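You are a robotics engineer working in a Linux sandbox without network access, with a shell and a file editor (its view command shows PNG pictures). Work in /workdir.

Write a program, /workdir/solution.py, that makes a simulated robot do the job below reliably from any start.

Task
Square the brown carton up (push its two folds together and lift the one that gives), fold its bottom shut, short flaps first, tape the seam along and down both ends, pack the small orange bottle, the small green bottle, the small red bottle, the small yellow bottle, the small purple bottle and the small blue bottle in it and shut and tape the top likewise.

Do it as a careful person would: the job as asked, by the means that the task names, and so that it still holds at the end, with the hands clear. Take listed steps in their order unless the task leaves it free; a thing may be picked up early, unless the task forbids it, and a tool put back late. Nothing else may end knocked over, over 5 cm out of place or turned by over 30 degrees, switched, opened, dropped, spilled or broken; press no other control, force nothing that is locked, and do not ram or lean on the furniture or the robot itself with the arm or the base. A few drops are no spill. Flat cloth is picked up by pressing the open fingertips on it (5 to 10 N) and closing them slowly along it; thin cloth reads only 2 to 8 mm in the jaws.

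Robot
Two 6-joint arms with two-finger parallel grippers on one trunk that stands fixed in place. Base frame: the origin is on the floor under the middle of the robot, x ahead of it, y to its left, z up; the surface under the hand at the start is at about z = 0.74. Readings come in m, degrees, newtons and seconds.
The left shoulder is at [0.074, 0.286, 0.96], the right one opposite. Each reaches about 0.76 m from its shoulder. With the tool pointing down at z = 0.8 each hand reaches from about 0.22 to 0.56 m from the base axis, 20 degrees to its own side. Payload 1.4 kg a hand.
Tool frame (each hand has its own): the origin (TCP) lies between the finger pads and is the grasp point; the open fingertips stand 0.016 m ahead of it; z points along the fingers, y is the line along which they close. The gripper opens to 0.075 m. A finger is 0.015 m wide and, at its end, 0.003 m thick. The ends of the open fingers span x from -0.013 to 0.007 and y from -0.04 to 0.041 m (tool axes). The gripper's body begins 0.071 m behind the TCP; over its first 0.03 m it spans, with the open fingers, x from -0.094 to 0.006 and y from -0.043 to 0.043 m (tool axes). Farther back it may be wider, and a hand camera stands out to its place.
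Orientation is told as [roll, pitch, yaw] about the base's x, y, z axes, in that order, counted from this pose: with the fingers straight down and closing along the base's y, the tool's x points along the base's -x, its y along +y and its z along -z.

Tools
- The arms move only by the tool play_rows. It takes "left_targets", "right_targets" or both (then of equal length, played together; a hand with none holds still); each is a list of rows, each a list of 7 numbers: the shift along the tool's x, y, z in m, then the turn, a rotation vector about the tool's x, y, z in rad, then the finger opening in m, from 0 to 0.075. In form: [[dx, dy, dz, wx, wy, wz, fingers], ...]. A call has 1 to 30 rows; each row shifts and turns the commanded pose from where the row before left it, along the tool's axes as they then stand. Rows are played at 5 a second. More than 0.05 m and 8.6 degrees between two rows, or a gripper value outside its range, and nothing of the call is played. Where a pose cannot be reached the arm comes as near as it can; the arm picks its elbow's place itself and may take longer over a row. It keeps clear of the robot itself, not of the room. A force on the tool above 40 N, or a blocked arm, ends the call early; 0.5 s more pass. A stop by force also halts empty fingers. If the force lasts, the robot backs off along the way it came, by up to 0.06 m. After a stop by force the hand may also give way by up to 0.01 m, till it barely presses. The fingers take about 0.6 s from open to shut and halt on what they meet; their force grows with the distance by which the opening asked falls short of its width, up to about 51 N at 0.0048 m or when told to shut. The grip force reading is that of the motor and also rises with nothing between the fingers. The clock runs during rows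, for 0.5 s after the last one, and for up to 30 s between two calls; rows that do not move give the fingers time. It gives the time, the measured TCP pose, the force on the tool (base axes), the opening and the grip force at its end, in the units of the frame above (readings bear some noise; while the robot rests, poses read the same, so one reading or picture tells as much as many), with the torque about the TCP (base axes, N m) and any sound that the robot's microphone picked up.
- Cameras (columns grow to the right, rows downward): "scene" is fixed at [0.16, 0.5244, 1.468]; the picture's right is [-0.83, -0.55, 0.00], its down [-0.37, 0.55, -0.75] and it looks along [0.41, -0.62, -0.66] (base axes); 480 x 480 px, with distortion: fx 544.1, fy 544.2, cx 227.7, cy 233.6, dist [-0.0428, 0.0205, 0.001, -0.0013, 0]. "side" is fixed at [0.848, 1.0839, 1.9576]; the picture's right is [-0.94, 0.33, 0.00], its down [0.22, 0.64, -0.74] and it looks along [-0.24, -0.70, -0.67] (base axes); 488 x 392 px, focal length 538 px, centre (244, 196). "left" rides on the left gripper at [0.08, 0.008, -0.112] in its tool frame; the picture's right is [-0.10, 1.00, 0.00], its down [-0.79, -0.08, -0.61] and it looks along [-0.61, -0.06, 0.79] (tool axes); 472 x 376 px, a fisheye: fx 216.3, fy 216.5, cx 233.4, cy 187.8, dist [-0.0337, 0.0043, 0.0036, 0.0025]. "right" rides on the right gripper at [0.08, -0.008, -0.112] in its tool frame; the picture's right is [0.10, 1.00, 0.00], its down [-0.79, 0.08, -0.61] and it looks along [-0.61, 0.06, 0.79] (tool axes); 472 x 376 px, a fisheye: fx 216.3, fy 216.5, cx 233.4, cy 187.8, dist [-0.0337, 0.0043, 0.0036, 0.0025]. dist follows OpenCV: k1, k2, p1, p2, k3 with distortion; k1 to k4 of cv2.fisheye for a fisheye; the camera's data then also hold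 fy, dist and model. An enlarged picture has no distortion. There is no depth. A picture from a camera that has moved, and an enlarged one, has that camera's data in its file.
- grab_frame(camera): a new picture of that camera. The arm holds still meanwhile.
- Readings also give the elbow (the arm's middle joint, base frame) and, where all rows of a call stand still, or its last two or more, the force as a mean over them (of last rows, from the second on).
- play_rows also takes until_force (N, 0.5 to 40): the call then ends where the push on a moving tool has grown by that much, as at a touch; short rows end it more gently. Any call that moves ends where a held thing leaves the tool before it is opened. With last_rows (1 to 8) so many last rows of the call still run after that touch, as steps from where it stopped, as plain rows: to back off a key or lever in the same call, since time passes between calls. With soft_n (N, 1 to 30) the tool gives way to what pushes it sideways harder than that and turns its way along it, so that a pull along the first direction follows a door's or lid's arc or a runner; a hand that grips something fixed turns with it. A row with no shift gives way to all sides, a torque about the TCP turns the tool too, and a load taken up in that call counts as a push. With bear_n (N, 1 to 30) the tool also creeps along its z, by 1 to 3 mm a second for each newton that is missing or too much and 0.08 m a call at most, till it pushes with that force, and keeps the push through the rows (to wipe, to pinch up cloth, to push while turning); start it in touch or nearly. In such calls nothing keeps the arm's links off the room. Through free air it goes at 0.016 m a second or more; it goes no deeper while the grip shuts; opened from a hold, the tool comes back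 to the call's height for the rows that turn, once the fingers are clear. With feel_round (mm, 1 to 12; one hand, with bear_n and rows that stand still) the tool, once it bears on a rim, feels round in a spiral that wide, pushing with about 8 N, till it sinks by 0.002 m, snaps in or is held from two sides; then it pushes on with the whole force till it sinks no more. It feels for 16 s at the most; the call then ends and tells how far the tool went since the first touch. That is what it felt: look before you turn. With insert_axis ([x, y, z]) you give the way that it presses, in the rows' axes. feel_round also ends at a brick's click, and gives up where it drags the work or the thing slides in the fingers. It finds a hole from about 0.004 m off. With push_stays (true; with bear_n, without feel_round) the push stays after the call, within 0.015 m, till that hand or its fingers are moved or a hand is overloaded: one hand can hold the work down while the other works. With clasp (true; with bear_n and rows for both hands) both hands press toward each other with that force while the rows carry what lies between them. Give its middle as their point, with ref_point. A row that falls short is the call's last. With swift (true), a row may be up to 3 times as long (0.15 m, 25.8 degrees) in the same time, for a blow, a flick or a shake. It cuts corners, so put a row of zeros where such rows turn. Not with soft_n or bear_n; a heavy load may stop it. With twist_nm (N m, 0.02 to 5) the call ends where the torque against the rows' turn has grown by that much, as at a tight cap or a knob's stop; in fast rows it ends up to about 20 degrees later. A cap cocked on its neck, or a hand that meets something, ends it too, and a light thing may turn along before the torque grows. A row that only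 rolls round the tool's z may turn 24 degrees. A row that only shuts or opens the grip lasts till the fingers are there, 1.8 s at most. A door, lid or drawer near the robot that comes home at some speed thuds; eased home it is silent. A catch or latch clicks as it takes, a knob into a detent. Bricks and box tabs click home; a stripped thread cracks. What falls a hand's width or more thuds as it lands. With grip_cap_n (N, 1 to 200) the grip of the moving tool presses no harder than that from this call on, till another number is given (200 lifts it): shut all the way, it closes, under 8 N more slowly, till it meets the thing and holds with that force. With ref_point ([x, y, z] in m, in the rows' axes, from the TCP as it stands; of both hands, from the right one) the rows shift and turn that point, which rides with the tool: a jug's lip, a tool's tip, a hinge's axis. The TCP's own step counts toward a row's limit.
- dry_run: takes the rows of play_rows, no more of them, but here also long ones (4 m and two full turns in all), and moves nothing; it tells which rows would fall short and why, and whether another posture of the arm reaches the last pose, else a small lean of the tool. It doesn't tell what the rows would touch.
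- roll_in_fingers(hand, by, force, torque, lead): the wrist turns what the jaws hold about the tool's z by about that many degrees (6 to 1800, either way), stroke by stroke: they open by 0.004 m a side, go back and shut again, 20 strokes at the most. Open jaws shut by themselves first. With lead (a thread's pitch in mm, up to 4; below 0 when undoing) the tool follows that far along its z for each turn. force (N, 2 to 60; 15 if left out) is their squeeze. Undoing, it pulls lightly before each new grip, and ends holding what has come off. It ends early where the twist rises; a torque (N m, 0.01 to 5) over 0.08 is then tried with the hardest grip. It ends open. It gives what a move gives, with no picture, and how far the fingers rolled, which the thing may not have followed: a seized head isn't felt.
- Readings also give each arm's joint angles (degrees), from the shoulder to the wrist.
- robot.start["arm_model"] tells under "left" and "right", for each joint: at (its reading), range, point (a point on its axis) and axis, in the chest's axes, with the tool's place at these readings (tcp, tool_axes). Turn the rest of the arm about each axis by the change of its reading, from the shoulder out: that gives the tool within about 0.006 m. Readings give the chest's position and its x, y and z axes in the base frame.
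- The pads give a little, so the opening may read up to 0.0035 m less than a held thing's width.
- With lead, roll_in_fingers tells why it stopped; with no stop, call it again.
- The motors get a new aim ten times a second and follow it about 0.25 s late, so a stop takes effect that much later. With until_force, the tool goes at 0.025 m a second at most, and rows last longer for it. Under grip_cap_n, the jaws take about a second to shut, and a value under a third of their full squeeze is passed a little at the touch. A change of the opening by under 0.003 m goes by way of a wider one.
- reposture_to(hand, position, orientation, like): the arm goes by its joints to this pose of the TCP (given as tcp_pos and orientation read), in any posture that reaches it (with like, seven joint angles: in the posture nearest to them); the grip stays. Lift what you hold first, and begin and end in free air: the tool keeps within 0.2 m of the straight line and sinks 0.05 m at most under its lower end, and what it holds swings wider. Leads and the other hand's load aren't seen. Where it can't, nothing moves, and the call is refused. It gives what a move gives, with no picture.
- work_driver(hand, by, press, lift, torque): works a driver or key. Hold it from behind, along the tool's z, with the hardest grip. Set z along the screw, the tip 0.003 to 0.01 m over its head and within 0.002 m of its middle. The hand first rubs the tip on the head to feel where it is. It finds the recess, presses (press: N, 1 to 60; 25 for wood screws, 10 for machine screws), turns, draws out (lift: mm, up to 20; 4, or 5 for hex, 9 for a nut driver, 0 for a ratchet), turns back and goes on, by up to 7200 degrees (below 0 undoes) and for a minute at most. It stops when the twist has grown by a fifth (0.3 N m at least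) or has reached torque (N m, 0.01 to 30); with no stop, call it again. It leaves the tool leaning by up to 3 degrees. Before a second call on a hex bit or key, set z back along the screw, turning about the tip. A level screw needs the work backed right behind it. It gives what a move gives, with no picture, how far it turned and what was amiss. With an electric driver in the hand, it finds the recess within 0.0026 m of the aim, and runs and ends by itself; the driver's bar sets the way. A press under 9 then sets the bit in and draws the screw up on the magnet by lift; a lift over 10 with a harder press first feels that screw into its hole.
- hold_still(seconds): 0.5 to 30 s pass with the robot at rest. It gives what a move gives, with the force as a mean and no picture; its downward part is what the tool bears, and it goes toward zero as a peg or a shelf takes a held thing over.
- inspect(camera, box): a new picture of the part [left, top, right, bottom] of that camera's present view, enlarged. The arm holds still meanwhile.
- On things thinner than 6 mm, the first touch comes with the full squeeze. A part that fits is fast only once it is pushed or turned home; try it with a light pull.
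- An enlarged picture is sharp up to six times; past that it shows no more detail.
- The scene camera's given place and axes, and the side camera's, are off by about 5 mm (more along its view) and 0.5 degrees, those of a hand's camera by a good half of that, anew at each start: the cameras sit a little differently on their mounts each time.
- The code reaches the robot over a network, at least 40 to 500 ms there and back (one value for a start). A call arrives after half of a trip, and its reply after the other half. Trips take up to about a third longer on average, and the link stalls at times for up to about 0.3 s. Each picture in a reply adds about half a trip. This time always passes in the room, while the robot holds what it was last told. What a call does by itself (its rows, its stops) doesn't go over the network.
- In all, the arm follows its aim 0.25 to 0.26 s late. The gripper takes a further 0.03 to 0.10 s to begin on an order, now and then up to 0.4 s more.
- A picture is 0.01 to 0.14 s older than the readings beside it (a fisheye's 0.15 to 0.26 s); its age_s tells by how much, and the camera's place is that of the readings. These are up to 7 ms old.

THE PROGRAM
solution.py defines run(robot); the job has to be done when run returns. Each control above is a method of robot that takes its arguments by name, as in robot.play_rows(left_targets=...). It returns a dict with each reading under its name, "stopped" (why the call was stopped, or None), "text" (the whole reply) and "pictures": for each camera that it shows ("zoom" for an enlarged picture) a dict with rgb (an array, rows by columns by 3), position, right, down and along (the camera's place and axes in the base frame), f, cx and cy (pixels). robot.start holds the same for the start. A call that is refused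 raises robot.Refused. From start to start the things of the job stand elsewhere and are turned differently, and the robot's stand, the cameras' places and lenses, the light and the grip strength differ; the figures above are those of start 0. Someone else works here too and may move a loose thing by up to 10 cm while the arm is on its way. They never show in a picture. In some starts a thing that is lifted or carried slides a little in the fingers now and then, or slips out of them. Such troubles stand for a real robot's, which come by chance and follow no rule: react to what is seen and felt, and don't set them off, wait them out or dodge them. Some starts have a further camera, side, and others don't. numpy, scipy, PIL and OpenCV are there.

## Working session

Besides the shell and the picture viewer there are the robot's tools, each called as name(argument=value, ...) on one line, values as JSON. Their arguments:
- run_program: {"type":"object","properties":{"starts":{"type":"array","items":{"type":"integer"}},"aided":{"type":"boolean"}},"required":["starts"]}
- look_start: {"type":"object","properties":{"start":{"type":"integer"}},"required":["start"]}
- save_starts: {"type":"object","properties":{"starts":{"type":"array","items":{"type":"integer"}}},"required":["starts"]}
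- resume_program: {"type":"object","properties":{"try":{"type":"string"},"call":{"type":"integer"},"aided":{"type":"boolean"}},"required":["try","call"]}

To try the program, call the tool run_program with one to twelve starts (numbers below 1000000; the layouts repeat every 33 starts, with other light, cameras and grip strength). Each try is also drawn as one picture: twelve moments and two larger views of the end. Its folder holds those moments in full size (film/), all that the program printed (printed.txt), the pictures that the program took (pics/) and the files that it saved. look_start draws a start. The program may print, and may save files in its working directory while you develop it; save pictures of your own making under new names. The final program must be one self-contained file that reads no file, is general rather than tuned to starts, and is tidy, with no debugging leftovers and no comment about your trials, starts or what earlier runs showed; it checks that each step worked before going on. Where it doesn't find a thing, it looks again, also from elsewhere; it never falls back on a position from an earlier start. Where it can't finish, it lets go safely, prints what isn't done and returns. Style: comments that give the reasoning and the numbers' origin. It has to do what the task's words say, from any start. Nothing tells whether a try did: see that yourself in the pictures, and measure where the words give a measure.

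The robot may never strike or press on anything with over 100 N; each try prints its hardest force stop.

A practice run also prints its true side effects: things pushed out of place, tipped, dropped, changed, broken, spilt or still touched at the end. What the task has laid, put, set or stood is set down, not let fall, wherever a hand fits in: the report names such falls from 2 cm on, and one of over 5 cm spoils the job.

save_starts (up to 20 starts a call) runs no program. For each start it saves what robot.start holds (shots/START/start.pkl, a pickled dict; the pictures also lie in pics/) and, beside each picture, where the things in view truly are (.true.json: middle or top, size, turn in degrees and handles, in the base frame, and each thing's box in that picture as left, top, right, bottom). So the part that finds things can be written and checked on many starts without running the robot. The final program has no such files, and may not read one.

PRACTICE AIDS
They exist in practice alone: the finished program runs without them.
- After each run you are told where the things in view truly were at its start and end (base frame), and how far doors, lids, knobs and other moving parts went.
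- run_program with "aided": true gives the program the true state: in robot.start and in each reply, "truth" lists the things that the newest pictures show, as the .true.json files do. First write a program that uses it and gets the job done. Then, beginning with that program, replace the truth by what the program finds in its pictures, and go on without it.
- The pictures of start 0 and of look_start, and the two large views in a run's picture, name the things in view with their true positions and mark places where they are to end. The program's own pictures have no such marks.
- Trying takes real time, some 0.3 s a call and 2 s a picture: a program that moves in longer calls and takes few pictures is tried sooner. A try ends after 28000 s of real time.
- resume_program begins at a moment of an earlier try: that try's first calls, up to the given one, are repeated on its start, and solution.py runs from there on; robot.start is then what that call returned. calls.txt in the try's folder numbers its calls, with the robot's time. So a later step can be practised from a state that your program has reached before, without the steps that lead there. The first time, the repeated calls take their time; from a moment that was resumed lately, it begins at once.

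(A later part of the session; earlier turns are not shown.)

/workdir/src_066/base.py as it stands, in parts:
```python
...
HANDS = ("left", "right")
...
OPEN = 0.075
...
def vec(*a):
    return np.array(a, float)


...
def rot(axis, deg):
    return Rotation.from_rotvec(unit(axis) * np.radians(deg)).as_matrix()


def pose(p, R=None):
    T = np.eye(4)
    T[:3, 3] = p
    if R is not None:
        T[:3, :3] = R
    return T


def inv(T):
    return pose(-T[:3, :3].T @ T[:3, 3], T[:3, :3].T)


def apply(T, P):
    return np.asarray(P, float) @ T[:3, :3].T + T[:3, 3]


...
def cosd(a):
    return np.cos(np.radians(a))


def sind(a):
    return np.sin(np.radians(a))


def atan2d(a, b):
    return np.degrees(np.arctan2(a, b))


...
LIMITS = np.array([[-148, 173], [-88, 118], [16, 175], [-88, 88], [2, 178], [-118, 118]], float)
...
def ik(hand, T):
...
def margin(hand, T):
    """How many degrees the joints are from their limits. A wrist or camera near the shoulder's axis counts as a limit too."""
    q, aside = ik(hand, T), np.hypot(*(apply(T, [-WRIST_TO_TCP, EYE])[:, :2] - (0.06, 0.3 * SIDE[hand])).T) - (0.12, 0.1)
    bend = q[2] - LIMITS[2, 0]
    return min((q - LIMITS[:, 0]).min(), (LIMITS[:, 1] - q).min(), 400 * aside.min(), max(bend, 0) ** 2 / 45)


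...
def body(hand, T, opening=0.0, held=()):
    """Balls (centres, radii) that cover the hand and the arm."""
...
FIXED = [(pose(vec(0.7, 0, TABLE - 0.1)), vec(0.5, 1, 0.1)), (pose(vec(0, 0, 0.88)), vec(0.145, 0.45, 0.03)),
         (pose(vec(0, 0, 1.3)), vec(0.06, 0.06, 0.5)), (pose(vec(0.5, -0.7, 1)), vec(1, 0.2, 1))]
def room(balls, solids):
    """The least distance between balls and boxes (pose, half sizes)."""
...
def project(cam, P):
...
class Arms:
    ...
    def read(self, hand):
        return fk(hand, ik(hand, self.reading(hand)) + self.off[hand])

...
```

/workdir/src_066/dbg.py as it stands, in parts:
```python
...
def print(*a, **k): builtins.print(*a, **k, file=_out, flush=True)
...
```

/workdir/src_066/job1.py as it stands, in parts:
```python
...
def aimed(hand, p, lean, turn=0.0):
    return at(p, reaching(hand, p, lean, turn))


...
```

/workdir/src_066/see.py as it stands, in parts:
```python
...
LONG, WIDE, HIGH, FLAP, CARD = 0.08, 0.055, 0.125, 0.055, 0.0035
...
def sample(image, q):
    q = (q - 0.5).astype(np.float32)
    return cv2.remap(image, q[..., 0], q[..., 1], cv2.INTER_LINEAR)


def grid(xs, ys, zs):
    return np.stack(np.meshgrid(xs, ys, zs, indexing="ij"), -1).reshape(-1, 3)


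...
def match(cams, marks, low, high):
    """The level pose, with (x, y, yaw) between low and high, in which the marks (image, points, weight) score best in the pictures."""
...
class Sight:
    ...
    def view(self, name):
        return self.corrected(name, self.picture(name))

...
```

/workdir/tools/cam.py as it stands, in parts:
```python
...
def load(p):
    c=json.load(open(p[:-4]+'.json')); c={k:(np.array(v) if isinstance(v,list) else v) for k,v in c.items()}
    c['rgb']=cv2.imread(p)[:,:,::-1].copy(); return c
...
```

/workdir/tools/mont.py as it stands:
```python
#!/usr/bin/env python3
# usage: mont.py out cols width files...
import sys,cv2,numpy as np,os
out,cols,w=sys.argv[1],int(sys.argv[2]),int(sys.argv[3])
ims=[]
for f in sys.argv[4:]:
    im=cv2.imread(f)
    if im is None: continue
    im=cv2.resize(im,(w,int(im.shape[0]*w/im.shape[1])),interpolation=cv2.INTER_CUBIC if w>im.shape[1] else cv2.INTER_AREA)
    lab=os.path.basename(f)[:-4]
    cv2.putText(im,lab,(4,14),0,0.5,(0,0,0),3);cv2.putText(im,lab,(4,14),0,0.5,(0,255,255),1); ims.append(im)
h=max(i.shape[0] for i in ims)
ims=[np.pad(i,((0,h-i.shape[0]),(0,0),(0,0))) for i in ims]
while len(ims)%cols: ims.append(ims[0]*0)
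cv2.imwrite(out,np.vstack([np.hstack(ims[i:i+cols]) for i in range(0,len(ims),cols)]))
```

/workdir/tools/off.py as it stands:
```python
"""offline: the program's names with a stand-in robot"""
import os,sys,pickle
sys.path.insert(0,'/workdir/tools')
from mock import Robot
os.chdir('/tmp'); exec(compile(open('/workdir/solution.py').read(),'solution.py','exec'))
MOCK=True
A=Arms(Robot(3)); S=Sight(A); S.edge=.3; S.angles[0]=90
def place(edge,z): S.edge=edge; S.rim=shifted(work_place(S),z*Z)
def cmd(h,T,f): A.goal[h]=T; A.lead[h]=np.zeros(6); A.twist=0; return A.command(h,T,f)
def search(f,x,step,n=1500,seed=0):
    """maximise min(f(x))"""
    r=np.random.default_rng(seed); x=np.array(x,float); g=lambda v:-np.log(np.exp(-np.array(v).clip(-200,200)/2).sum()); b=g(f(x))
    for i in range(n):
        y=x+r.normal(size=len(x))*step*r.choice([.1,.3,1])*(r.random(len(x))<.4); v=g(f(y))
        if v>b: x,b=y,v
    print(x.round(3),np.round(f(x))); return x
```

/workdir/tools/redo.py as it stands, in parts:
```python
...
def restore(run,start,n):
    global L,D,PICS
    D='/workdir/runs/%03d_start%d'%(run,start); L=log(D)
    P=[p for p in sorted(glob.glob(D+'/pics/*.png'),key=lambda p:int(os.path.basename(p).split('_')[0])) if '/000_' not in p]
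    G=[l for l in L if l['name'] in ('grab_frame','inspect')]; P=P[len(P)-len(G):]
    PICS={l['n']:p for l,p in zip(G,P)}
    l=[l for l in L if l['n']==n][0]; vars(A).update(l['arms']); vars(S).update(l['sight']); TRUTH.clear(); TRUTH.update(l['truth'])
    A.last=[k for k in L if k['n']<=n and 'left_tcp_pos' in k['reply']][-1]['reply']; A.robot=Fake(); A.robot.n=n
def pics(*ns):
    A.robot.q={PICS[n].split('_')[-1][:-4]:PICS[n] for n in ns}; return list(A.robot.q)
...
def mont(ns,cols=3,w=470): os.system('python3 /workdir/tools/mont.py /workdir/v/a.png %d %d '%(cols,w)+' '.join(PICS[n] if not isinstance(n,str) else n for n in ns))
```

```bash
cd /workdir; for s in 3003 3008 2066 2069 2075; do d=runs/066_start$s; echo "$d: $(grep -h '^==\|Trouble\|GAVE\|CRASH' $d/out.txt | cut -c1-110 | tr '\n' ' ' | sed 's/== //g')"; done; grep -c Trouble runs/066_*/out.txt | cut -c15-; cd tools; ./lat '066_*' | tail -40
```

```text
runs/066_start3003: 0survey @1 t=1 1square_up @25 t=43 1raised @124 t=217 Trouble: the arm was blocked (arm near the other arm). 2shut @258 t=491 3turn_over @472 t=874 4pack @521 t=962 5shut @723 t=1367 6return_gun @931 t=1703 7next @948 t=1745 
runs/066_start3008: 0survey @1 t=1 1square_up @25 t=33 Trouble: the held thing left the tool. Trouble: the held thing left the tool. Trouble: the held thing left the tool. Trouble: a pose was out of reach. 1raised @306 t=488 Trouble: the arm was blocked (arm near the other arm). 2shut @519 t=751 Trouble: the held thing left the tool. Trouble: the tape gun is not to be seen. Trouble: the tape gun is not to be seen. Trouble: the tape gun is not to be seen. Trouble: the tape gun is not to be seen. Trouble: the tape gun is not to be seen. Trouble: the tape gun is not to be seen. GAVE UP 
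runs/066_start2066: 0survey @1 t=1 1square_up @25 t=36 1raised @144 t=230 2shut @186 t=332 Trouble: the strip of tape is broken or too short. Trouble: the strip of tape is broken or too short. Trouble: the strip of tape is broken or too short. Trouble: the strip of tape is broken or too short. Trouble: the strip of tape is broken or too short. Trouble: the strip of tape is broken or too short. Trouble: the strip of tape is broken or too short. GAVE UP 
runs/066_start2069: 0survey @1 t=1 1square_up @24 t=34 1raised @121 t=180 2shut @166 t=282 Trouble: the strip of tape is broken or too short. Trouble: the strip of tape is broken or too short. Trouble: the strip of tape is broken or too short. Trouble: the strip of tape is broken or too short. Trouble: the strip of tape is broken or too short. Trouble: the strip of tape is broken or too short. Trouble: the strip of tape is broken or too short. GAVE UP 
runs/066_start2075: 0survey @1 t=1 1square_up @25 t=40 Trouble: the held thing left the tool. Trouble: the held thing left the tool. Trouble: the held thing left the tool. Trouble: the held thing left the tool. 1raised @260 t=471 2shut @300 t=580 Trouble: the held thing left the tool. 3turn_over @555 t=1013 4pack @607 t=1101 Trouble: the held thing left the tool. Trouble: the held thing left the tool. 5shut @843 t=1545 6return_gun @1039 t=1855 7next @1056 t=1896 
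2023/out.txt:0
2048/out.txt:1
2053/out.txt:0
2062/out.txt:0
2065/out.txt:0
2066/out.txt:7
2069/out.txt:7
2074/out.txt:0
2075/out.txt:7
2078/out.txt:0
3003/out.txt:1
3008/out.txt:12
066/2023 T2 bot seat -3.0 slid -2.0 K -9 |   3(-2)   2( 1)  -1(-1)   2( 0)  -1( 0) rrrrrrrrrrrrrrrrS
066/2023 T0 top seat -2.5 slid  0.0 K -7 |  10( 1)   0(-2)   2( 1)   2( 2)   1( 3) rSrrrrrrrrrrrrrrrrrSrS
066/2048 T8 bot seat -0.5 slid -2.0 K  4 |  -3(-1)  -2(-0)  -0(-3)   2(-2)   8( 3) rrrrrrrrrrrrrrS
066/2048 T0 top seat  0.5 slid  1.0 K  1 |  -3(-6)   0( 2)   1(-0)  -1(-2)   3(-0) SrrrrrrrrrrrrrrSrS
066/2053 T8 bot seat  2.5 slid -6.0 K -1 |   3(-2)   6( 2)   3(-2)   7(-4)  12( 1) rrrrrrrrrrrrrS
066/2053 T0 top seat  2.5 slid -2.0 K  3 |   6(-2)   6( 1)   4(-0)   2(-3)   7( 1) rrrrrrrrrrrrrSrrS
066/2062 T5 bot seat -3.0 slid  8.0 K  0 |  -1(-4)   2( 1)  -0(-1)  -1(-1)   4( 3) rrrrrrrrrrrrrrrS
066/2062 T0 top seat  1.0 slid  0.0 K  2 |  -1(-5)   2( 2)  -1(-0)   0(-0)  -0( 2) SrrrrrrrrrrrrrrrrSrS
066/2065 T6 bot seat -2.0 slid -4.0 K  1 |   5(-0)   3( 2)  -3(-2)  -4(-3)   3( 3) rrrrrrrrrrrrrrrrrS
066/2065 T1 top seat  1.5 slid -2.0 K  5 |   5(-2)   5( 2)   4( 1)   1(-2)   5( 2) SrrrrrrrrrrrrrrrrSrS
066/2066 T8 bot seat -3.0 slid -4.0 K -5 |   5(-3)   1( 1)  -2(-3)   3(-3)   5( 1) rrrrrrrrrrrrrrS
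066/2066 T7 bot seat -1.0 slid -3.0 K -6 |   1(-2)   6( 3)   2(-1)  -0(-2)   2( 0) rrrrrrrrrrrrrrrrS
066/2066 T7 bot seat -2.0 slid -3.5 K -4 |   3(-1)   6( 3)   1(-2)  -2(-4)   4(-1) rrrrrrrrrrrrrrrrS
066/2066 T6 bot seat  0.5 slid -5.0 K -2 |   4(-2)   4( 1)   3(-2)   2(-3)   7( 1) rrrrrrrrrrrrrrrS
066/2066 T5 bot seat -1.0 slid -3.0 K -2 |   1(-1)   4( 3)  -1(-2)   3(-2)   8( 1) rrrrrrrrrrrrrrrrS
066/2066 T2 bot seat  0.0 slid -2.5 K -2 |  -4(-5)   0( 2)  -2(-1)  -0(-1)   3(-0) rrrrrrrrrrrrrrrrS
066/2066 T2 bot seat -2.0 slid -2.5 K -1 |  -0(-3)   2( 2)  -1(-3)  -1(-4)   3(-1) rrrrrrrrrrrrrrrS
066/2069 T3 bot seat -2.0 slid -2.5 K -7 |  -2(-1)  -6( 1)  -8(-2)  -4(-1)  -3( 0) rrrrrrrrrrrrrrS
066/2069 T5 bot seat -1.0 slid -0.5 K -3 |   1(-1)  -1(-0)   0(-1)   2( 0)   4( 1) rrrrrrrrrrrrrrrrrS
066/2069 T5 bot seat  0.0 slid -1.0 K -4 |  -0(-1)  -1( 0)   1(-1)   1(-1)   7( 1) rrrrrrrrrrrrrrrrrS
066/2069 T6 bot seat  1.0 slid  0.0 K -3 |   1(-0)   0( 1)  -3(-2)   1(-1)   3( 0) rrrrrrrrrrrrrrrrS
066/2069 T7 bot seat -0.5 slid  0.0 K -3 |   2( 0)   4( 3)  -1(-2)   3(-2)   6( 0) rrrrrrrrrrrrrrS
066/2069 T5 bot seat  1.5 slid -2.0 K -2 |   1(-2)   7( 3)   4(-2)   5(-2)  10(-1) rrrrrrrrrrrrrrrrrrS
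066/2069 T5 bot seat  0.5 slid  0.0 K -4 |  -0(-2)   3( 2)  -2(-2)   0(-3)   6( 0) rrrrrrrrrrrrrrS
066/2074 T1 bot seat -3.0 slid -2.0 K -6 |   5(-2)   3( 0)  -1(-4)   2(-2)   3(-0) rrrrrrrrrrrrrrrS
066/2074 T0 top seat -1.0 slid -2.5 K -6 |   1(-5)   3( 0)   1(-1)   1(-2)   7( 3) rrrrrrrrrrrrrrSrS
066/2075 T8 bot seat  0.5 slid -2.5 K  0 |   3(-2)   5( 0)   3(-3)   5(-3)   9( 1) rrrrrrrrrrrrrrrS
066/2075 T0 top seat  2.5 slid -0.5 K  1 |   0(-2)   2( 2)   0(-1)   0(-2)   3( 0) rrrrrrrrrrrrrrrrrSrS
066/2078 T4 bot seat -2.0 slid -1.0 K -7 |   2(-2)   3( 3)  -0(-0)  -2(-2)   4( 2) rrrrrrrrrrrrrS
066/2078 T1 top seat  1.5 slid -1.5 K -1 |   6(-2)   6( 1)   5(-0)   6(-1)   9( 1) SrrrrrrrrrrrrrrrrrSrS
066/3003 T5 bot seat -3.5 slid -3.0 K -1 |   6(-4)   8( 2)   5(-0)   1(-3)   6( 2) rrrrrrrrrrrrrrrrS
066/3003 T0 top seat -0.5 slid -3.0 K  3 |  -0(-8)   7( 3)   1(-1)   3(-1)   6( 2) rrrrrrrrrrrrrrrSrS
[1.8 2.8 0.4 1.2 4.7] [3.  3.  2.6 2.5 3.2]
```

```bash
cd /workdir; awk '/    def give_up/{f=1} /^def taped/{f=0} f' src/job2.py
```

```text
    def give_up():
        # A stub of tape has to be parted while the right hand still holds the carton.
        A.both([shifted(A.goal["left"], d * seam[:3, 1] - 0.015 * ahead - A.miss("left")) for d in (0, 0.13)], None, (NONE, -13 * Z), speed=0.04)
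        return False

    def roll(place, push, hold, face=None, speed=0.025):
        paths = {"left": A.path("left", gun(*place), push=push, speed=speed, spin=15), "right": A.path("right", push=hold)}
        try:
            A.play(paths) if face is None else A.follow(paths, "left", normal=face)
        except Trouble:
            # The tape ties the gun to the carton, so the stroke goes on after a stop.
            check(A.width("left") > 0.015, "the tape gun has slipped from the hand")
        state(A, "roll %s" % (apply(inv(seam), A.tip("left")) * 1000).round(), ["left"])  # DBG
        if face is not None:
            # The roller has felt where the face truly is. Going on from there keeps the push what it should be.
            felt = -np.clip(A.miss("left") @ face, -0.005, 0.005) * face
            seam[:], A.goal["left"] = shifted(seam, felt), shifted(A.goal["left"], felt)

    # The seam points nearly at the right elbow, so the gun tilts till its handle is sure to pass that.
    for tilt in range(9):
        handle = apply(gun(-end, -0.01, -24), A.held["left"][-2:, :3]), GUN_BALLS[-2:, 3]
        if apart(handle, body("right", A.read("right"), OPEN)) > 0.042:
            break
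    print("   tilt", tilt)  # DBG
    A.travel("left", gun(-end - 0.03, -0.06, -24))
    # The gun may have swung between the pads. Up to 8 degrees are allowed for, since the roller lays no tape beside the seam.
    slid = roll_in(S.view("left"), A.read("left") @ inv(WORK_GRIP)) - seat
    print("   slid", (seat * 1000).round(1), (slid * 1000).round(1))  # DBG
    if MOCK: slid = NONE  # DBG
    if np.linalg.norm(slid) > 0.012:
        return False
    grip = turned(grip, grip[:3, 3], Y, atan2d(0.8 * slid[2] + 0.55 * np.clip(seat[2], -0.006, 0.006), ROLL[0] - grip[0, 3]))
    A.point["left"] = apply(inv(grip), ROLLER)
    A.move("left", gun(-end - 0.01, -0.06, -24), speed=0.05)
    A.settle("left")
    roll((-end, -0.06, -24), 5.5 * ahead, -13 * Z - 3 * ahead, ahead, speed=0.02)
    A.heard = ""
    for z in (-0.035, -0.008):
        roll((-end, z, -24), 5.5 * ahead + Z, -13 * Z - 3 * ahead, ahead)
    # The tape rips off the roll once for every 0.02 m.
    if roller()[2] < -0.035 or "rip" not in A.heard and not MOCK:
        return give_up()
    roll((-end, top + 0.002, -15), 2.5 * ahead + Z, -13 * Z)
    # The tape holds the roller back, and a roller that presses down before it is well over the edge drops back behind it.
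    for pull in (1, 2.5, 4, 5.5):
        roll((pull / 500 - 0.075, top + 0.006, -10), pull * ahead + (pull - 1) / 2 * Z, -13 * Z)
        if roller()[0] > -0.07:
            break
    A.trim["left"] = level(A.trim["left"])
    roll((-0.07, top, -10), pull * ahead - 8 * Z, -13 * Z, Z, speed=0.02)
    if roller()[2] < 0:
        return give_up()
    roll((-0.05, top, -10), 2 * ahead - 9 * Z, -13 * Z, Z)
    # The roller and the tape now hold the flaps, and the right hand makes way.
    A.ease_off("right")
    A.move("right", backed(A.goal["right"], 0.04), speed=0.05)
    behind = S.rim @ at(vec(0.02, 0.04, CARD), rot(Z, 250) @ rot(Y, -28) @ DOWN)
    A.travel("right", shifted(behind, 0.03 * Z - 0.08 * seam[:3, 1]), 0)
    for s, lean in ((-0.012, 5), (0.022, 15), (0.046, 34), (0.064, 52)):
        roll((s, top, lean), 2 * ahead - 9 * Z, NONE, Z)
    A.travel("right", shifted(behind, 0.015 * Z))
    A.settle("right", 0.003)
    A.move("right", behind, push=-14 * Z, speed=0.03)
    # The strip breaks where the roller skips more than 0.04 m. So it presses till it drops over the edge, and again right below that.
    for s in (LONG + 0.002, LONG + 0.011, LONG + 0.02):
        if roller()[2] > 0.004:
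            roll((s, top, 52), 2 * ahead - 7 * Z, -14 * Z)
    A.trim["left"] = NONE
    roll((end, -0.017, 53), -ahead, ahead / 2 - 14 * Z, ahead)
    for z, down in ((-0.018, 1.5), (-0.045, 2), (-0.064, 2)):
        before, pressed = A.heard, ((end, z, 53), -6 * ahead - down * Z, 3 * ahead - 14 * Z, ahead)
        roll(*pressed)
        # Tape is laid only within 0.012 m of the seam, and the readings may be off by as much. So a silent roller seeks to both sides.
        for aside in (0.01, -0.02, 0.01):
            if A.heard == before and z > -0.05 and not MOCK:
                seam[:] = shifted(seam, aside * seam[:3, 1])
                roll((end + 0.004, z + 0.003, 53), NONE, -14 * Z)
                roll(*pressed)
    # Drawn 0.1 m away from the wall with the gun tipped back, the tape parts at the blade.
    for off, lean in ((0.02, 45), (0.04, 35), (0.065, 25), (0.09, 20), (0.11, 15), (0.13, 5)):
        if off < 0.12 or not A.heard.endswith("snap"):
            roll((end + off, -0.08 - off / 10, lean), NONE, -14 * Z, speed=0.03)
    A.ease_off("right")
    A.move("right", backed(A.goal["right"], 0.05), speed=0.06)
    return True
```

```bash
cd /workdir; for s in 2066 2069; do grep -B7 "Trouble" runs/066_start$s/out.txt | grep "taped\|look\|Trouble" | cut -c1-120 | head -21; grep "^end" runs/066_start$s/out.txt | cut -c1-10 | tr '\n' ' '; echo; done
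```

```text
  look#411 sr q0.86 K(0.421 0.010 0.920; -152) 92 90 90 91 89 0 0 -0 0 err(13 4 -0; -0) [-1.  -0.4  0.2 -3.6 -3.4  0.6]
   taped 0.05 [0.7 0.6 1.  1.  1.  1.  1.  1. ]
Trouble: the strip of tape is broken or too short.
  look#559 sr q0.9 K(0.422 0.015 0.920; -153) 92 90 90 90 87 0 0 -0 0 err(12 5 -0; 1) [-0.9 -0.2 -0.2 -3.5 -3.4  0.3]
   taped 0.05 [0.4 0.5 0.9 1.  1.  0.9 1.  0.9]
Trouble: the strip of tape is broken or too short.
  look#705 sr q0.91 K(0.425 0.020 0.920; -155) 93 90 90 88 87 0 0 -0 0 err(10 6 -0; 1) [-0.8  0.  -0.6 -3.3 -3.4  0.2]
   taped 0.05 [0.3 1.7 0.6 1.1 1.  1.  0.9 1. ]
Trouble: the strip of tape is broken or too short.
  look#851 sr q0.86 K(0.426 0.022 0.920; -155) 93 90 90 90 87 0 0 -0 0 err(9 6 -0; 1) [-0.7  0.2 -0.9 -3.1 -3.4  0.1]
   taped 0.05 [0.1 1.  1.  0.9 1.  1.  0.9 1. ]
Trouble: the strip of tape is broken or too short.
  look#997 sr q0.89 K(0.428 0.025 0.920; -157) 93 90 90 88 87 0 0 -0 0 err(8 7 -0; 1) [-0.5  0.3 -1.2 -3.1 -3.1  0.1]
   taped 0.05 [0.2 0.8 1.  1.  1.  1.  1.  1. ]
Trouble: the strip of tape is broken or too short.
  look#1143 sr q0.87 K(0.436 0.031 0.920; -159) 93 90 90 88 87 0 0 -0 0 err(8 6 -0; 1) [-0.5  0.5 -1.4 -2.8 -3.1  0.3]
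   taped 0.05 [3.3 0.3 0.7 1.  1.  1.  1.  1. ]
Trouble: the strip of tape is broken or too short.
  look#1306 sr q0.88 K(0.420 0.022 0.920; -157) 93 90 90 89 87 0 0 -0 0 err(7 6 -0; 2) [-0.2  0.6 -1.6 -2.7 -2.9  0.4]
   taped 0.05 [0.5 0.6 0.9 1.  1.  1.  1.  0.9]
Trouble: the strip of tape is broken or too short.
end #412 | end #560 | end #706 | end #852 | end #998 | end #1144  end #1307  
  look#388 sr q0.85 K(0.414 0.022 0.920; -154) 91 90 90 90 88 0 0 -0 0 err(-0 -6 -1; -1) [-0.9  0.2 -0.7  2.7  1.2 -3. ]
   taped 0.06 [15.3 15.6  6.1  0.6  0.7  0.5  0.3  2.3]
Trouble: the strip of tape is broken or too short.
  look#505 sr q0.82 K(0.413 0.025 0.920; -153) 91 90 90 84 84 0 0 -0 0 err(-2 -2 -0; -0) [-0.8  0.4 -0.8  2.5  1.  -3.3]
   taped 0.05 [16.5 17.4  6.2  0.7  0.6  0.8  1.3  1.3]
Trouble: the strip of tape is broken or too short.
  look#620 sr q0.84 K(0.412 0.026 0.920; -153) 90 89 90 84 85 0 0 -0 0 err(-2 -2 -0; 0) [-0.8  0.4 -0.7  2.3  0.9 -3.5]
   taped 0.05 [15.8 16.3  2.   0.8  0.4  0.4  2.2  0.4]
Trouble: the strip of tape is broken or too short.
  look#736 sr q0.82 K(0.412 0.026 0.920; -152) 90 89 90 84 86 0 0 -0 0 err(-2 -2 -0; -0) [-0.6  0.4 -0.7  2.3  0.9 -3.4]
   taped 0.07 [12.7 12.7  0.9  0.4  0.6  0.4  0.3  1.6]
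Trouble: the strip of tape is broken or too short.
  look#850 sr q0.85 K(0.412 0.026 0.920; -152) 89 89 90 84 86 0 0 -0 0 err(-3 -1 -0; 1) [-0.4  0.4 -0.6  2.2  0.9 -3.2]
   taped 0.05 [17.3 17.1  3.3  0.8  0.8  0.5  0.4  2.1]
Trouble: the strip of tape is broken or too short.
  look#966 sr q0.81 K(0.412 0.026 0.920; -153) 90 90 90 84 86 0 0 -0 0 err(-3 -1 -0; 0) [-0.6  0.3 -0.7  2.4  0.9 -3.2]
   taped 0.05 [17.6 17.2  5.6  0.7  0.6  0.5  0.8  1.8]
Trouble: the strip of tape is broken or too short.
  look#1083 sr q0.85 K(0.413 0.026 0.920; -153) 90 90 90 84 84 0 0 -0 0 err(-3 -2 -0; 0) [-0.7  0.3 -0.7  2.5  0.9 -3.3]
   taped 0.05 [16.7 16.8  7.8  0.8  0.5  0.6  0.3  2.3]
Trouble: the strip of tape is broken or too short.
end #389 | end #506 | end #621 | end #737 | end #851 | end #967 | end #1084  
```

```bash
cd /workdir/tools; cat > /tmp/a.py <<'E'
exec(open('redo.py').read())
restore(66,2066,412); a=[PICS[412]]; print(ik('left',A.read('left')).round(), load(PICS[412])['position'])
restore(66,2069,389); a+=[PICS[389]]; print(ik('left',A.read('left')).round(), load(PICS[389])['position'])
mont(a,2,600)
E
python3 /tmp/a.py; awk '/^def find_flat/{exit} {print}' ../src/job1.py; grep -n "^def body" -A22 ../src/base.py
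```

```text
[-68.  -6. 105.  66.  91.  -0.] [-0.2993  1.1436  1.7503]
[-68.  -6. 106.  66.  91.  -1.] [-0.1736  1.2073  1.7326]


def check(ok, otherwise):
    if not ok:
        raise Trouble(otherwise)


def reach(hand, p):
    return np.hypot(p[0] - 0.06, p[1] - 0.3 * SIDE[hand])


def aimed(hand, p, lean, turn=0.0):
    return at(p, reaching(hand, p, lean, turn))


def backed(T, by):
    return T @ pose(-by * Z)


def rests(eye):
    """At rest the left arm is out of the sight of the scene camera at eye, which stands to the left, and the right hand overlooks the bottles."""
    sight = np.linspace(eye, grid((0.3, 0.55), (-0.1, 0.15), 0.8), 40).reshape(-1, 3), 0.0
    left = {a: aimed("left", vec(0.06 + 0.27 * cosd(a), 0.3 + 0.27 * sind(a), 0.98), 15) for a in (68, 77, 85, 100)}
    least = max(left, key=lambda a: min(apart(body("left", left[a]), sight), 0.01) - a / 2000)
    return {"left": left[least], "right": aimed("right", vec(0.29, -0.38, 0.98), 12, 25)}


def rest(A, *hands):
    for hand in hands:
        A.travel(hand, A.rests[hand], OPEN)


def peer(A, hand, p, normal):
    """Brings a hand's camera to where it sees p ahead of its fingers, from 0.22 m and from the side that normal points to."""
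    free, chance, best = A.freedom(hand, OPEN), np.random.default_rng(0), (-9, ik(hand, A.goal[hand]))
    for _ in range(2500):
        q = best[1] + chance.normal(size=6) * chance.choice((2, 6, 20))
        T = fk(hand, q)
        d = apply(T, EYE) - p
        x, y, z = -unit(d) @ T[:3, :3]
        merit = min(unit(d) @ normal, 0.65) + 3 * min(0.15 - abs(x + 0.17), 0.55 - abs(y), z, 0) - 2 * abs(np.linalg.norm(d) - 0.22)
        if merit > best[0] and T[2, 3] > TABLE + 0.14 and free(T).min() > 0.035:
            best = merit, q
    A.travel(hand, fk(hand, best[1]), OPEN)


def overlook(A, S, hand, y, lean=20, ahead=0.0):
    """Holds the hand's camera over the table. It looks 37 degrees ahead of the fingers, so only an upright hand sees the near edge."""
    T, free = at(vec(min(S.edge + 0.08, 0.4) + 0.002 * lean + ahead, y, 0.94), tool(lean, 0, 100 * (y - 0.3 * SIDE[hand]))), A.freedom(hand, OPEN)
    places = [shifted(T, d) for d in grid((0, -ahead / 2, -ahead), SIDE[hand] * vec(0, 0.06, 0.12), (0, 0.04, 0.08))]
    A.travel(hand, max(places, key=lambda T: min(free(T).min(), 0.02)), OPEN)


def lookouts(A, S, hand, ys):
    """Yields the cameras to look with: the scene camera and the hand's, again and again from other places."""
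    yield from (hand, "scene")
    for place in [*zip(ys, (3, 30, 30, 3)), *S.chance.uniform((min(ys), 5, 0.04), (max(ys), 25, 0.16), (4, 3))]:
        overlook(A, S, hand, *place)
        yield from (hand, "scene")


def flat(S):
    """Where the flat carton lies: on the table under the middle of its lower long wall, x toward the farther fold."""
    return S.rim @ inv(FLAT)


def lies_flat(S):
    return S.angles[0] < 45 and S.rim[2, 2] < 0.5


def slotted(S, cam, x):
    """How plainly a picture shows dark slots between the flat carton's upper flaps, at x."""
    P = grid(x + np.linspace(-0.01, 0.01, 21), np.outer((-1, 1), np.linspace(0.07, 0.108, 8)).ravel(), 0.009)
    light, card = (sample(cam[k], project(cam, apply(flat(S), P)).reshape(21, -1, 2)) for k in ("light", "card"))
    shown = card.mean(0) > 0.6
    across = light @ shown / (shown.sum() + 2)
    return np.median(across) - across.min()


169:def body(hand, T, opening=0.0, held=()):
170-    """Balls (centres, radii) that cover the hand and the arm."""
171-    balls = np.array([*gripper(hand, opening), *held])
172-    shoulder, elbow, wrist, centre = fk(hand, ik(hand, T), True)[1]
173-    across = unit(np.cross(shoulder - vec(0.06, 0.3 * SIDE[hand], 0.96), Z))
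174-    knee = elbow + 0.06 * rot(across, 90 - FORE_BEND) @ unit(wrist - elbow)
175-    motor = centre + 0.066 * np.cross(across, unit(centre - wrist))
176-    arm = np.vstack([np.linspace(wrist, motor, 3)[1:], np.linspace(wrist, knee, 6), np.linspace(elbow, shoulder, 5)[:3]])
177-    return np.vstack([apply(T, balls[:, :3]), arm]), np.r_[balls[:, 3], 0.036, 0.036, np.linspace(0.036, 0.07, 6), np.full(3, 0.06)]
178-
179-
180-def tool(back, left, yaw):
181-    """The tool's axes when it is turned by yaw and its wrist then leans back (to the robot) and to the left."""
182-    return Rotation.from_rotvec(np.radians([-left, -back, 0])).as_matrix() @ rot(Z, yaw) @ DOWN
183-
184-
185-def bearing(hand, p):
186-    return atan2d(p[1] - 0.3 * SIDE[hand], p[0] - 0.06)
187-
188-
189-def reaching(hand, p, lean, turn=0.0):
190-    """The tool's axes when it leans from p toward its own shoulder, which gives it the longest reach."""
191-    return rot(Z, bearing(hand, p) + turn) @ tool(lean, 0, 0)
```

View /workdir/v/a.png

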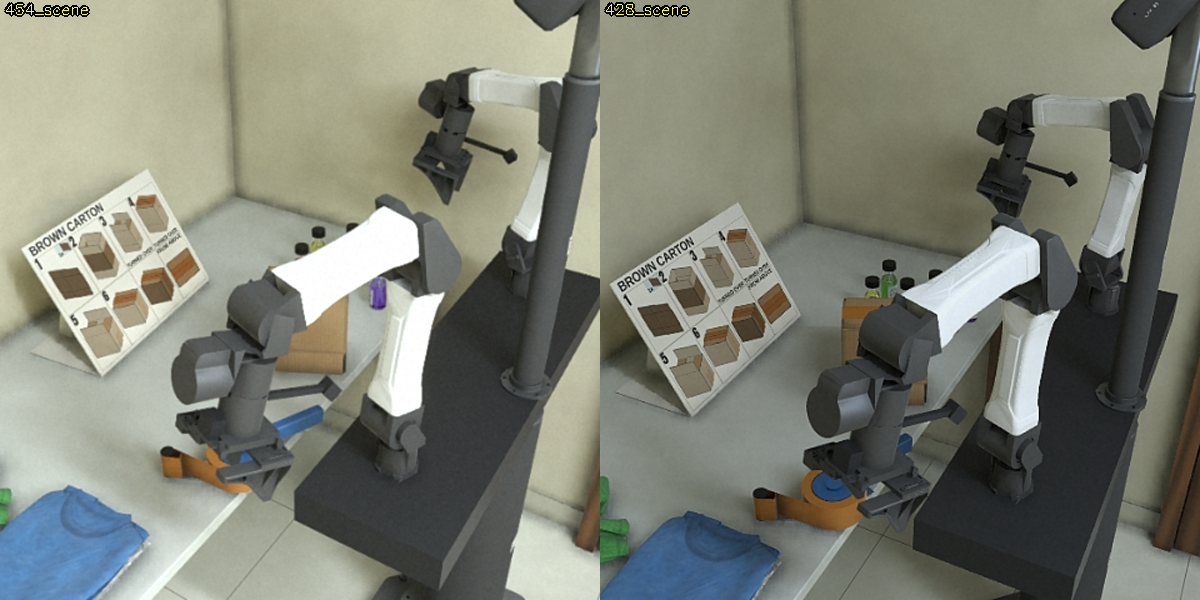

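```bash
cd /workdir; cat > tools/eyes.py <<'E'
import glob,json,numpy as np
seen={}
for f in glob.glob('/workdir/runs/*/pics/000_scene.json')+glob.glob('/workdir/shots/*/pics/000_scene.json'):
    s=int(f.split('/')[3].split('start')[-1].split('_')[0]); d=json.load(open(f)); seen[s]=d
if __name__=='__main__':
    print(len(seen)); P=np.array([d['position'] for d in seen.values()]); usual=(P[:,1]<.7)&(P[:,1]>.3)
    print(P[usual].min(0),P[usual].max(0))
    for s,d in sorted(seen.items()):
        if not .3<d['position'][1]<.7: print(s,s%33,d['position'],np.round(d['along'],2),d['f'])
E
python3 tools/eyes.py; grep -n "rests" src/*.py; grep -n "^FIXED" -B3 -A6 src/base.py; awk '/^def survey/{f=1} /^def work_place/{f=0} f' src/job1.py
```

```text
91
[-0.1594  0.3038  1.2895] [0.8562 0.6967 2.2312]
4 4 [-0.0119, 0.9318, 1.596] [ 0.36 -0.77 -0.53] 547.6
6 6 [0.2029, 0.9178, 1.4992] [ 0.19 -0.81 -0.55] 637.9
12 12 [0.7077, 0.8071, 1.5477] [-0.3  -0.74 -0.6 ] 637.9
24 24 [0.065, 0.8944, 1.5113] [ 0.34 -0.77 -0.54] 637.9
27 27 [0.063, 0.886, 1.6647] [ 0.25 -0.74 -0.62] 547.8
28 28 [0.2509, 0.9114, 1.5968] [ 0.24 -0.79 -0.56] 637.9
32 32 [0.7082, 1.0473, 2.0602] [-0.19 -0.63 -0.75] 637.9
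1008 18 [0.4598, 0.7441, 1.4879] [-0.   -0.76 -0.65] 504.9
1014 24 [0.6934, -0.4524, 1.5652] [-0.4   0.43 -0.81] 396.2
1015 25 [0.051, -0.4725, 1.6116] [ 0.48  0.47 -0.74] 474.2
1017 27 [0.1629, 0.8714, 1.7126] [ 0.17 -0.73 -0.66] 556.8
1030 7 [0.3668, 0.7284, 1.3056] [ 0.25 -0.8  -0.54] 426.0
1051 28 [0.0505, 0.9211, 1.4913] [ 0.41 -0.78 -0.48] 637.9
2014 1 [0.6486, 0.2958, 1.588] [-0.33 -0.48 -0.81] 440.2
2016 3 [0.5969, 0.7309, 1.4449] [-0.14 -0.79 -0.6 ] 587.0
2017 4 [0.0823, 0.7641, 1.8264] [ 0.29 -0.65 -0.7 ] 549.2
2018 5 [0.6538, 0.8832, 1.861] [-0.12 -0.69 -0.72] 637.9
2038 25 [0.329, 0.8188, 1.7143] [ 0.21 -0.7  -0.68] 637.9
2039 26 [-0.1576, 1.6359, 1.9531] [ 0.28 -0.81 -0.52] 637.9
2046 0 [0.556, 0.9803, 1.505] [-0.1  -0.84 -0.53] 637.9
2047 1 [0.6892, 0.2714, 1.584] [-0.37 -0.45 -0.81] 437.6
2053 7 [0.4296, 0.7263, 1.3232] [ 0.16 -0.81 -0.56] 408.5
2054 8 [-0.1191, 0.8472, 2.1175] [ 0.29 -0.59 -0.76] 637.9
2064 18 [0.3239, 0.977, 1.5224] [ 0.11 -0.82 -0.56] 607.0
2066 20 [-0.2993, 1.1436, 1.7503] [ 0.47 -0.71 -0.52] 637.9
2069 23 [-0.1736, 1.2073, 1.7326] [ 0.38 -0.78 -0.5 ] 637.9
2077 31 [0.3251, 0.9553, 1.5353] [ 0.16 -0.81 -0.57] 637.9
3008 5 [-0.4311, 0.974, 1.9821] [ 0.49 -0.6  -0.63] 637.9
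src/base.py:262:        self.things, self.heard, self.stale, self.rests = list, "", set(), {}
src/dbg.py:72:        robot.A.rests = rests(np.asarray(robot.S.picture('scene')['position']))
src/job1.py:20:def rests(eye):
src/job1.py:30:        A.travel(hand, A.rests[hand], OPEN)
src/job1.py:155:    A.rests = rests(np.asarray(S.picture("scene")["position"]))
192-
193-
194-# The table, the plate that the arms stand on, the mast between them, and the side on which the table stands against a wall.
195:FIXED = [(pose(vec(0.7, 0, TABLE - 0.1)), vec(0.5, 1, 0.1)), (pose(vec(0, 0, 0.88)), vec(0.145, 0.45, 0.03)),
196-         (pose(vec(0, 0, 1.3)), vec(0.06, 0.06, 0.5)), (pose(vec(0.5, -0.7, 1)), vec(1, 0.2, 1))]
197-
198-
199-def room(balls, solids):
200-    """The least distance between balls and boxes (pose, half sizes)."""
201-    least = 1.0
def survey(A, S):
    A.rests = rests(np.asarray(S.picture("scene")["position"]))
    for hand in HANDS:
        # These two pictures only serve to find the camera's place on the hand.
        S.picture(hand)
        rest(A, hand)
        S.picture(hand)
    S.edge = table_edge(S.view("scene"))
    find_flat(A, S)
    overlook(A, S, "left", 0.27)
    S.edge = table_edge(S.look(*CAMERAS, angles=np.zeros(5))["scene"]) if not MOCK else S.edge
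    find_gun(A, S)
    print("   gun", (S.gun[:3, 3] - TRUTH["blue tape gun"]["centre"]).round(3), round(yaw_of(S.gun) - TRUTH["blue tape gun"]["yaw"])) if "blue tape gun" in TRUTH else 0  # DBG
    find_bottles(A, S)
```

save_starts(starts=[5000,5001,5002,5003,5004,5005,5006,5007,5008,5009,5010,5011,5012,5013,5014,5015,5016,5017,5018,5019])

```text
shots/5000: start.pkl, pics/000_scene.true.json, pics/000_right.true.json, pics/000_left.true.json, pics/000_side.true.json
shots/5001: start.pkl, pics/000_scene.true.json, pics/000_right.true.json, pics/000_left.true.json, pics/000_side.true.json
shots/5002: start.pkl, pics/000_scene.true.json, pics/000_right.true.json, pics/000_left.true.json, pics/000_side.true.json
shots/5003: start.pkl, pics/000_scene.true.json, pics/000_right.true.json, pics/000_left.true.json, pics/000_side.true.json
shots/5004: start.pkl, pics/000_scene.true.json, pics/000_right.true.json, pics/000_left.true.json, pics/000_side.true.json
shots/5005: start.pkl, pics/000_scene.true.json, pics/000_right.true.json, pics/000_left.true.json, pics/000_side.true.json
shots/5006: start.pkl, pics/000_scene.true.json, pics/000_right.true.json, pics/000_left.true.json, pics/000_side.true.json
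shots/5007: start.pkl, pics/000_scene.true.json, pics/000_right.true.json, pics/000_left.true.json, pics/000_side.true.json
shots/5008: start.pkl, pics/000_scene.true.json, pics/000_right.true.json, pics/000_left.true.json, pics/000_side.true.json
shots/5009: start.pkl, pics/000_scene.true.json, pics/000_right.true.json, pics/000_left.true.json, pics/000_side.true.json
shots/5010: start.pkl, pics/000_scene.true.json, pics/000_right.true.json, pics/000_left.true.json, pics/000_side.true.json
shots/5011: start.pkl, pics/000_scene.true.json, pics/000_right.true.json, pics/000_left.true.json, pics/000_side.true.json
shots/5012: start.pkl, pics/000_scene.true.json, pics/000_right.true.json, pics/000_left.true.json, pics/000_side.true.json
shots/5013: start.pkl, pics/000_scene.true.json, pics/000_right.true.json, pics/000_left.true.json, pics/000_side.true.json
shots/5014: start.pkl, pics/000_scene.true.json, pics/000_right.true.json, pics/000_left.true.json, pics/000_side.true.json
shots/5015: start.pkl, pics/000_scene.true.json, pics/000_right.true.json, pics/000_left.true.json, pics/000_side.true.json
shots/5016: start.pkl, pics/000_scene.true.json, pics/000_right.true.json, pics/000_left.true.json, pics/000_side.true.json
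shots/5017: start.pkl, pics/000_scene.true.json, pics/000_right.true.json, pics/000_left.true.json, pics/000_side.true.json
shots/5018: start.pkl, pics/000_scene.true.json, pics/000_right.true.json, pics/000_left.true.json, pics/000_side.true.json
shots/5019: start.pkl, pics/000_scene.true.json, pics/000_right.true.json, pics/000_left.true.json, pics/000_side.true.json
```

```bash
cd /workdir/tools; python3 eyes.py | grep "^50\|^\["; cat > /tmp/a.py <<'E'
exec(open('off.py').read())
from eyes import seen
print(LIMITS.T)
def hidden(hand,T,eye,targets):
    P,r=body(hand,T); d=targets-eye; d/=np.linalg.norm(d,axis=1,keepdims=True)
    return (np.linalg.norm(np.cross((P-eye)[:,None],d),axis=2)<0.85*r[:,None]).any(0).mean()
W=pose(vec(0.43,0.01,0),rot(Z,-155))
tg=apply(W,grid(np.linspace(-.11,.11,7),(-.06,0,.06),(.76,.86,.92)))
top=apply(W,grid(np.linspace(-.09,.09,7),(-.04,0,.04),(.865,.92)))
C={(a,r):aimed("left", vec(0.06 + r * cosd(a), 0.3 + r * sind(a), 0.98), 15) for r in (.27,) for a in (68,77,85,100,115,130,145)}
R=aimed("right", vec(0.29, -0.38, 0.98), 12, 25)
print([round(margin('left',T)) for T in C.values()],[round(room(body('left',T,OPEN),FIXED),3) for T in C.values()])
for s,d in sorted(seen.items()):
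    e=np.array(d['position']); h=[hidden('left',T,e,tg) for T in C.values()]; r=hidden('right',R,e,tg)
    if h[0]>0.03 or r>0: print(s,e.round(2),(np.array(h)*100).round(),np.round([100*hidden('left',T,e,top) for T in C.values()]),round(r*100))
E
python3 /tmp/a.py
```

```text
[-0.1594  0.3038  1.2895] [0.8562 0.6967 2.2312]
5000 17 [0.5198, 0.7631, 1.5018] [ 0.03 -0.78 -0.63] 541.9
5003 20 [0.2801, 0.722, 1.3468] [ 0.25 -0.8  -0.55] 490.6
5017 1 [0.685, 0.2363, 1.6079] [-0.37 -0.41 -0.83] 432.8
[[-148.  -88.   16.  -88.    2. -118.]
 [ 173.  118.  175.   88.  178.  118.]]
[23, 23, 23, 23, 23, 18, 3] [np.float64(0.12), np.float64(0.121), np.float64(0.121), np.float64(0.121), np.float64(0.103), np.float64(0.076), np.float64(0.079)]
4 [-0.01  0.93  1.6 ] [33.  8.  0.  0.  0.  0.  0.] [17.  0.  0.  0.  0.  0.  0.] 0
24 [0.06 0.89 1.51] [17.  0.  0.  0.  0.  0.  0.] [5. 0. 0. 0. 0. 0. 0.] 0
994 [0.08 0.62 1.44] [16.  0.  0.  0.  0.  0.  0.] [2. 0. 0. 0. 0. 0. 0.] 0
1015 [ 0.05 -0.47  1.61] [0. 0. 0. 0. 0. 0. 0.] [0. 0. 0. 0. 0. 0. 0.] 8
1051 [0.05 0.92 1.49] [33.  2.  0.  0.  0.  0.  0.] [14.  0.  0.  0.  0.  0.  0.] 0
2024 [0.14 0.62 1.33] [17.  0.  0.  0.  0.  0.  0.] [2. 0. 0. 0. 0. 0. 0.] 0
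2025 [0.16 0.59 1.29] [25.  0.  0.  0.  0.  0.  0.] [17.  0.  0.  0.  0.  0.  0.] 0
2039 [-0.16  1.64  1.95] [24.  5.  0.  0.  0.  0.  0.] [10.  0.  0.  0.  0.  0.  0.] 0
2066 [-0.3   1.14  1.75] [57. 59. 46. 17.  0.  0.  0.] [86. 64. 43.  5.  0.  0.  0.] 0
2069 [-0.17  1.21  1.73] [51. 35. 13.  0.  0.  0.  0.] [50. 19.  2.  0.  0.  0.  0.] 0
2076 [0.1  0.61 1.37] [52.  2.  0.  0.  0.  0.  0.] [38.  0.  0.  0.  0.  0.  0.] 0
3008 [-0.43  0.97  1.98] [75. 70. 60. 48. 37. 32. 32.] [69. 55. 50. 38. 31. 31. 31.] 0
```

```bash
cd /workdir/tools; cat > /tmp/b.py <<'E'
exec(open('redo.py').read())
import re,sys
def tp(cam,xs,zs):
    q=project(cam, apply(S.rim, grid(xs, 0, zs)[:, None] + grid(0, (-0.042, -0.007, 0.007, 0.042), 0)))
    colour,card=sample(cam['colour'],q),sample(cam['card'],q)
    return '%.2f '%np.median(colour[:,::3])+''.join('%3.0f'%min(10*v,99) for v in colour[:,1:3].min(1)/np.median(colour[:,::3]))
for d in sorted(glob.glob('/workdir/runs/06[56]_*')):
    ls=open(d+'/out.txt').read().split('\n'); run,st=map(int,re.findall(r'(\d+)_start(\d+)',d)[0]); k=0
    for i,l in enumerate(ls):
        m=re.match(r'\s+look#(\d+) lr',l)
        if m and 'taped' in ls[i+1]:
            n=int(m.group(1)); restore(run,st,n+1); l0=[x for x in L if x['n']<n and 'left_tcp_pos' in x['reply']][-1]; A.last=l0['reply']
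            pics(n-1,n); out=[]
            for h in HANDS:
                c=S.view(h); e=apply(inv(S.rim),c['position']); out.append('%2.0f '%atan2d(e[2],np.hypot(*e[:2]))+tp(c,np.linspace(-.07,.07,8),CARD))
            print(run,st,n,' | '.join(out),'|',[x for x in ls[i-4:i] if 'taped' in x][-1][9:].replace('.','').replace(' ','_')[:28])
E
python3 /tmp/b.py
```

```text
65 2025 360 17 0.23  29 29 27 26  6  4  5  4 | 23 0.32  16 18 19 21 23 24 25 26 | 032_[25_25_25_25_26_25_25_25
65 2025 830 33 0.35  26 26 25 25 24 22 23 22 | 26 0.33  16 18 19 20 21 22 23 24 | 034_[25_24_25_24_25_25_25_24
65 2035 411 16 0.32  21 19 18 18 16 15  3  2 | 19 0.33  11 15 16 16 17 18 19 20 | 034_[24_24_24_24_24_25_25_26
65 2035 856 36 0.34  25 25 24 25 23 23 22 21 | 14 0.32  18 21 22 23 24 24 22 21 | 035_[24_24_24_24_24_24_24_24
65 2054 359 20 0.33  22 21 20 19 18 19 18 15 | 16 0.31  11 14 15 16 16 17 18 19 | 035_[26_26_26_26_26_26_26_26
65 2054 783 10 0.26  18 18 17 17 16 16 15 13 | 25 0.33  12 18 19 21 22 24 25 26 | 034_[26_27_27_27_26_27_27_27
65 2060 398 17 0.33  21 20 19 18 18 18 18 18 | 19 0.31  14 16 17 17 18 19 20 21 | 034_[27_26_26_25_26_26_26_26
65 2060 909 25 0.31  24 25 23 24 24 23 21 19 | 22 0.33  13 16 15  9  3 17 17 20 | 034_[27_26_26_26_26_26_26_26
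65 2061 430 18 0.34  20 19 19 18 18 17 16 15 | 19 0.32  14 15 16 16 17 18 19 20 | 033_[26_26_26_26_25_26_26_25
65 2061 868 23 0.35  22 22 21 20 20 19 20 20 | 22 0.34  14 16 16 17 18 19 20 21 | 033_[25_26_25_26_26_25_25_25
65 2064 403 18 0.32  22 20 20 19 19  4  3  3 | 27 0.33  16 19 20 20 21 21 22 22 | 035_[24_24_24_24_24_25_24_24
65 2064 813 30 0.34  25 24 24 24 23 21 19 18 | 29 0.34  17 19 20 21 21 20 19 19 | 033_[25_25_24_25_25_25_26_26
65 2067 456 -5 0.33  17 12 13 13 10 10 10 10 | 16 0.32  14 16 16 17 18 18 19 20 | 034_[25_26_25_26_26_25_25_25
65 2067 1062 23 0.33  23 22 21 21 20 19 19 16 | 29 0.34  18 19 20 20 22 22 23 23 | 034_[25_26_26_25_25_25_25_25
65 2070 369 20 0.33  21 20 20 19 19  2  2  4 | 22 0.32  14 17 18 19 20 20 22 22 | 033_[25_25_25_24_25_24_25_25
65 2070 825 27 0.33  26 26 27 26 24 22 21 20 | 24 0.33  16 18 19 19 20 21 23 23 | 034_[24_25_25_25_25_25_25_25
65 2073 396 22 0.34  22 21 20 20 19 19 18  3 | 16 0.33  12 14 14 15 16 17 19 19 | 034_[25_25_25_25_25_25_26_26
65 2073 848 24 0.34  26 26 25 23 22 20 19 17 | 26 0.33  15 19 20 20 21 22 23 23 | 034_[25_25_26_25_25_25_26_26
65 2076 527 17 0.31  21 20 20 19 19 18 18 16 | 27 0.33   4 13 19 20 21 22 23 23 | 034_[25_25_25_25_25_25_24_24
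65 2076 961 35 0.34  29 28 29 28 27 26 25 21 | 22 0.33  16 17 19 19 21 22 23 24 | 034_[25_25_26_25_25_25_25_25
65 2077 465  1 0.18  17  9  8  7  7  8  7  7 | 19 0.33   1  9 16 20 22 23 24 24 | 034_[24_24_24_24_24_24_25_25
65 2077 897 35 0.36  24 24 23 24 23 24 23 21 | 17 0.33  13 15 15 16 16 17 18 19 | 032_[25_25_26_25_25_25_26_26
66 2023 348 16 0.32  19 19 18 18 18 18 17 14 | 24 0.33  14 17 18 18 19 20 21 21 | 035_[25_25_25_26_26_26_26_26
66 2023 777 24 0.34  28 28 26 23 23 23 21 20 | 29 0.33  18 19 20 20 21 22 23 23 | 035_[25_25_26_26_26_26_25_26
66 2048 383 16 0.32  20 19 18 18 17 17 16 13 | 20 0.33  12 16 16 17 18 19 20 21 | 034_[24_25_25_25_25_25_25_25
66 2048 845 27 0.35  26 27 27 26 24 23 22 21 | 25 0.33  16 18 18 19 20 21 22 22 | 035_[24_25_25_24_24_24_24_25
66 2053 439 17 0.29  24 25 25 22  4  5  2  3 | 25 0.32  11 18 19 20 21 21 22 23 | 031_[25_24_25_24_25_26_27_26
66 2053 873 35 0.33  25 24 24 25 24 15  1  3 | 24 0.33   0  1  5 10 20 21 22 23 | 03_[26_26_26_26_26_27_27_28]
66 2062 363 19 0.32  21 20 19 19 19 19 21 20 | 18 0.33  13 15 16 16 17 18 19 20 | 034_[26_25_26_25_26_25_25_25
66 2062 779 29 0.34  28 27 27 26 26 24 22 21 | 27 0.34  18 19 20 20 21 22 23 23 | 034_[26_25_25_25_25_25_25_25
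66 2065 401 19 0.33  21 20 20 18 17 15  5  5 | 16 0.33  10 14 14 15 16 17 18 18 | 032_[26_26_27_26_26_26_26_26
66 2065 835 25 0.32  29 28 26 24 23 22 22 19 | 23 0.32  15 18 19 19 20 22 23 24 | 034_[25_26_25_26_25_24_25_25
66 2074 389 16 0.33  19 18 18 17 18 18 18 16 | 28 0.34  17 19 20 21 21 22 22 23 | 035_[25_25_24_25_25_25_25_25
66 2074 823 30 0.32  28 30 30 28 27 24 24 21 | 28 0.34  18 19 20 21 22 22 23 23 | 034_[25_26_25_25_25_25_25_25
66 2075 554 18 0.14  49 47 45 43 23  0  0  0 | 24 0.33  15 18 19 20 21 21 22 23 | 033_[25_25_25_25_25_25_25_25
66 2075 1038 33 0.34  26 26 25 23 21 21 19 17 | 25 0.33  16 19 19 20 22 23 23 24 | 034_[24_25_25_25_25_25_25_25
66 2078 412 24 0.33  24 24 25 24 22 20 19 15 | 20 0.33  13 16 17 16  7 18 22 22 | 035_[25_25_25_25_25_25_25_25
66 2078 835 25 0.34  23 22 22 22 20 20 19 17 | 25 0.34  16 17 18 19 20 20 21 22 | 035_[25_25_25_25_25_25_25_25
66 3003 471 17 0.32  20 20 20 22 22 20 20  7 | 15 0.32  13 14 15 16 18 18 19 19 | 031_[27_27_27_27_26_27_26_26
66 3003 930 26 0.34  26 24 25 25 23 22 21 21 | 16 0.32   9 15 15 16 16 18 20 21 | 034_[26_25_25_26_25_25_26_25
```

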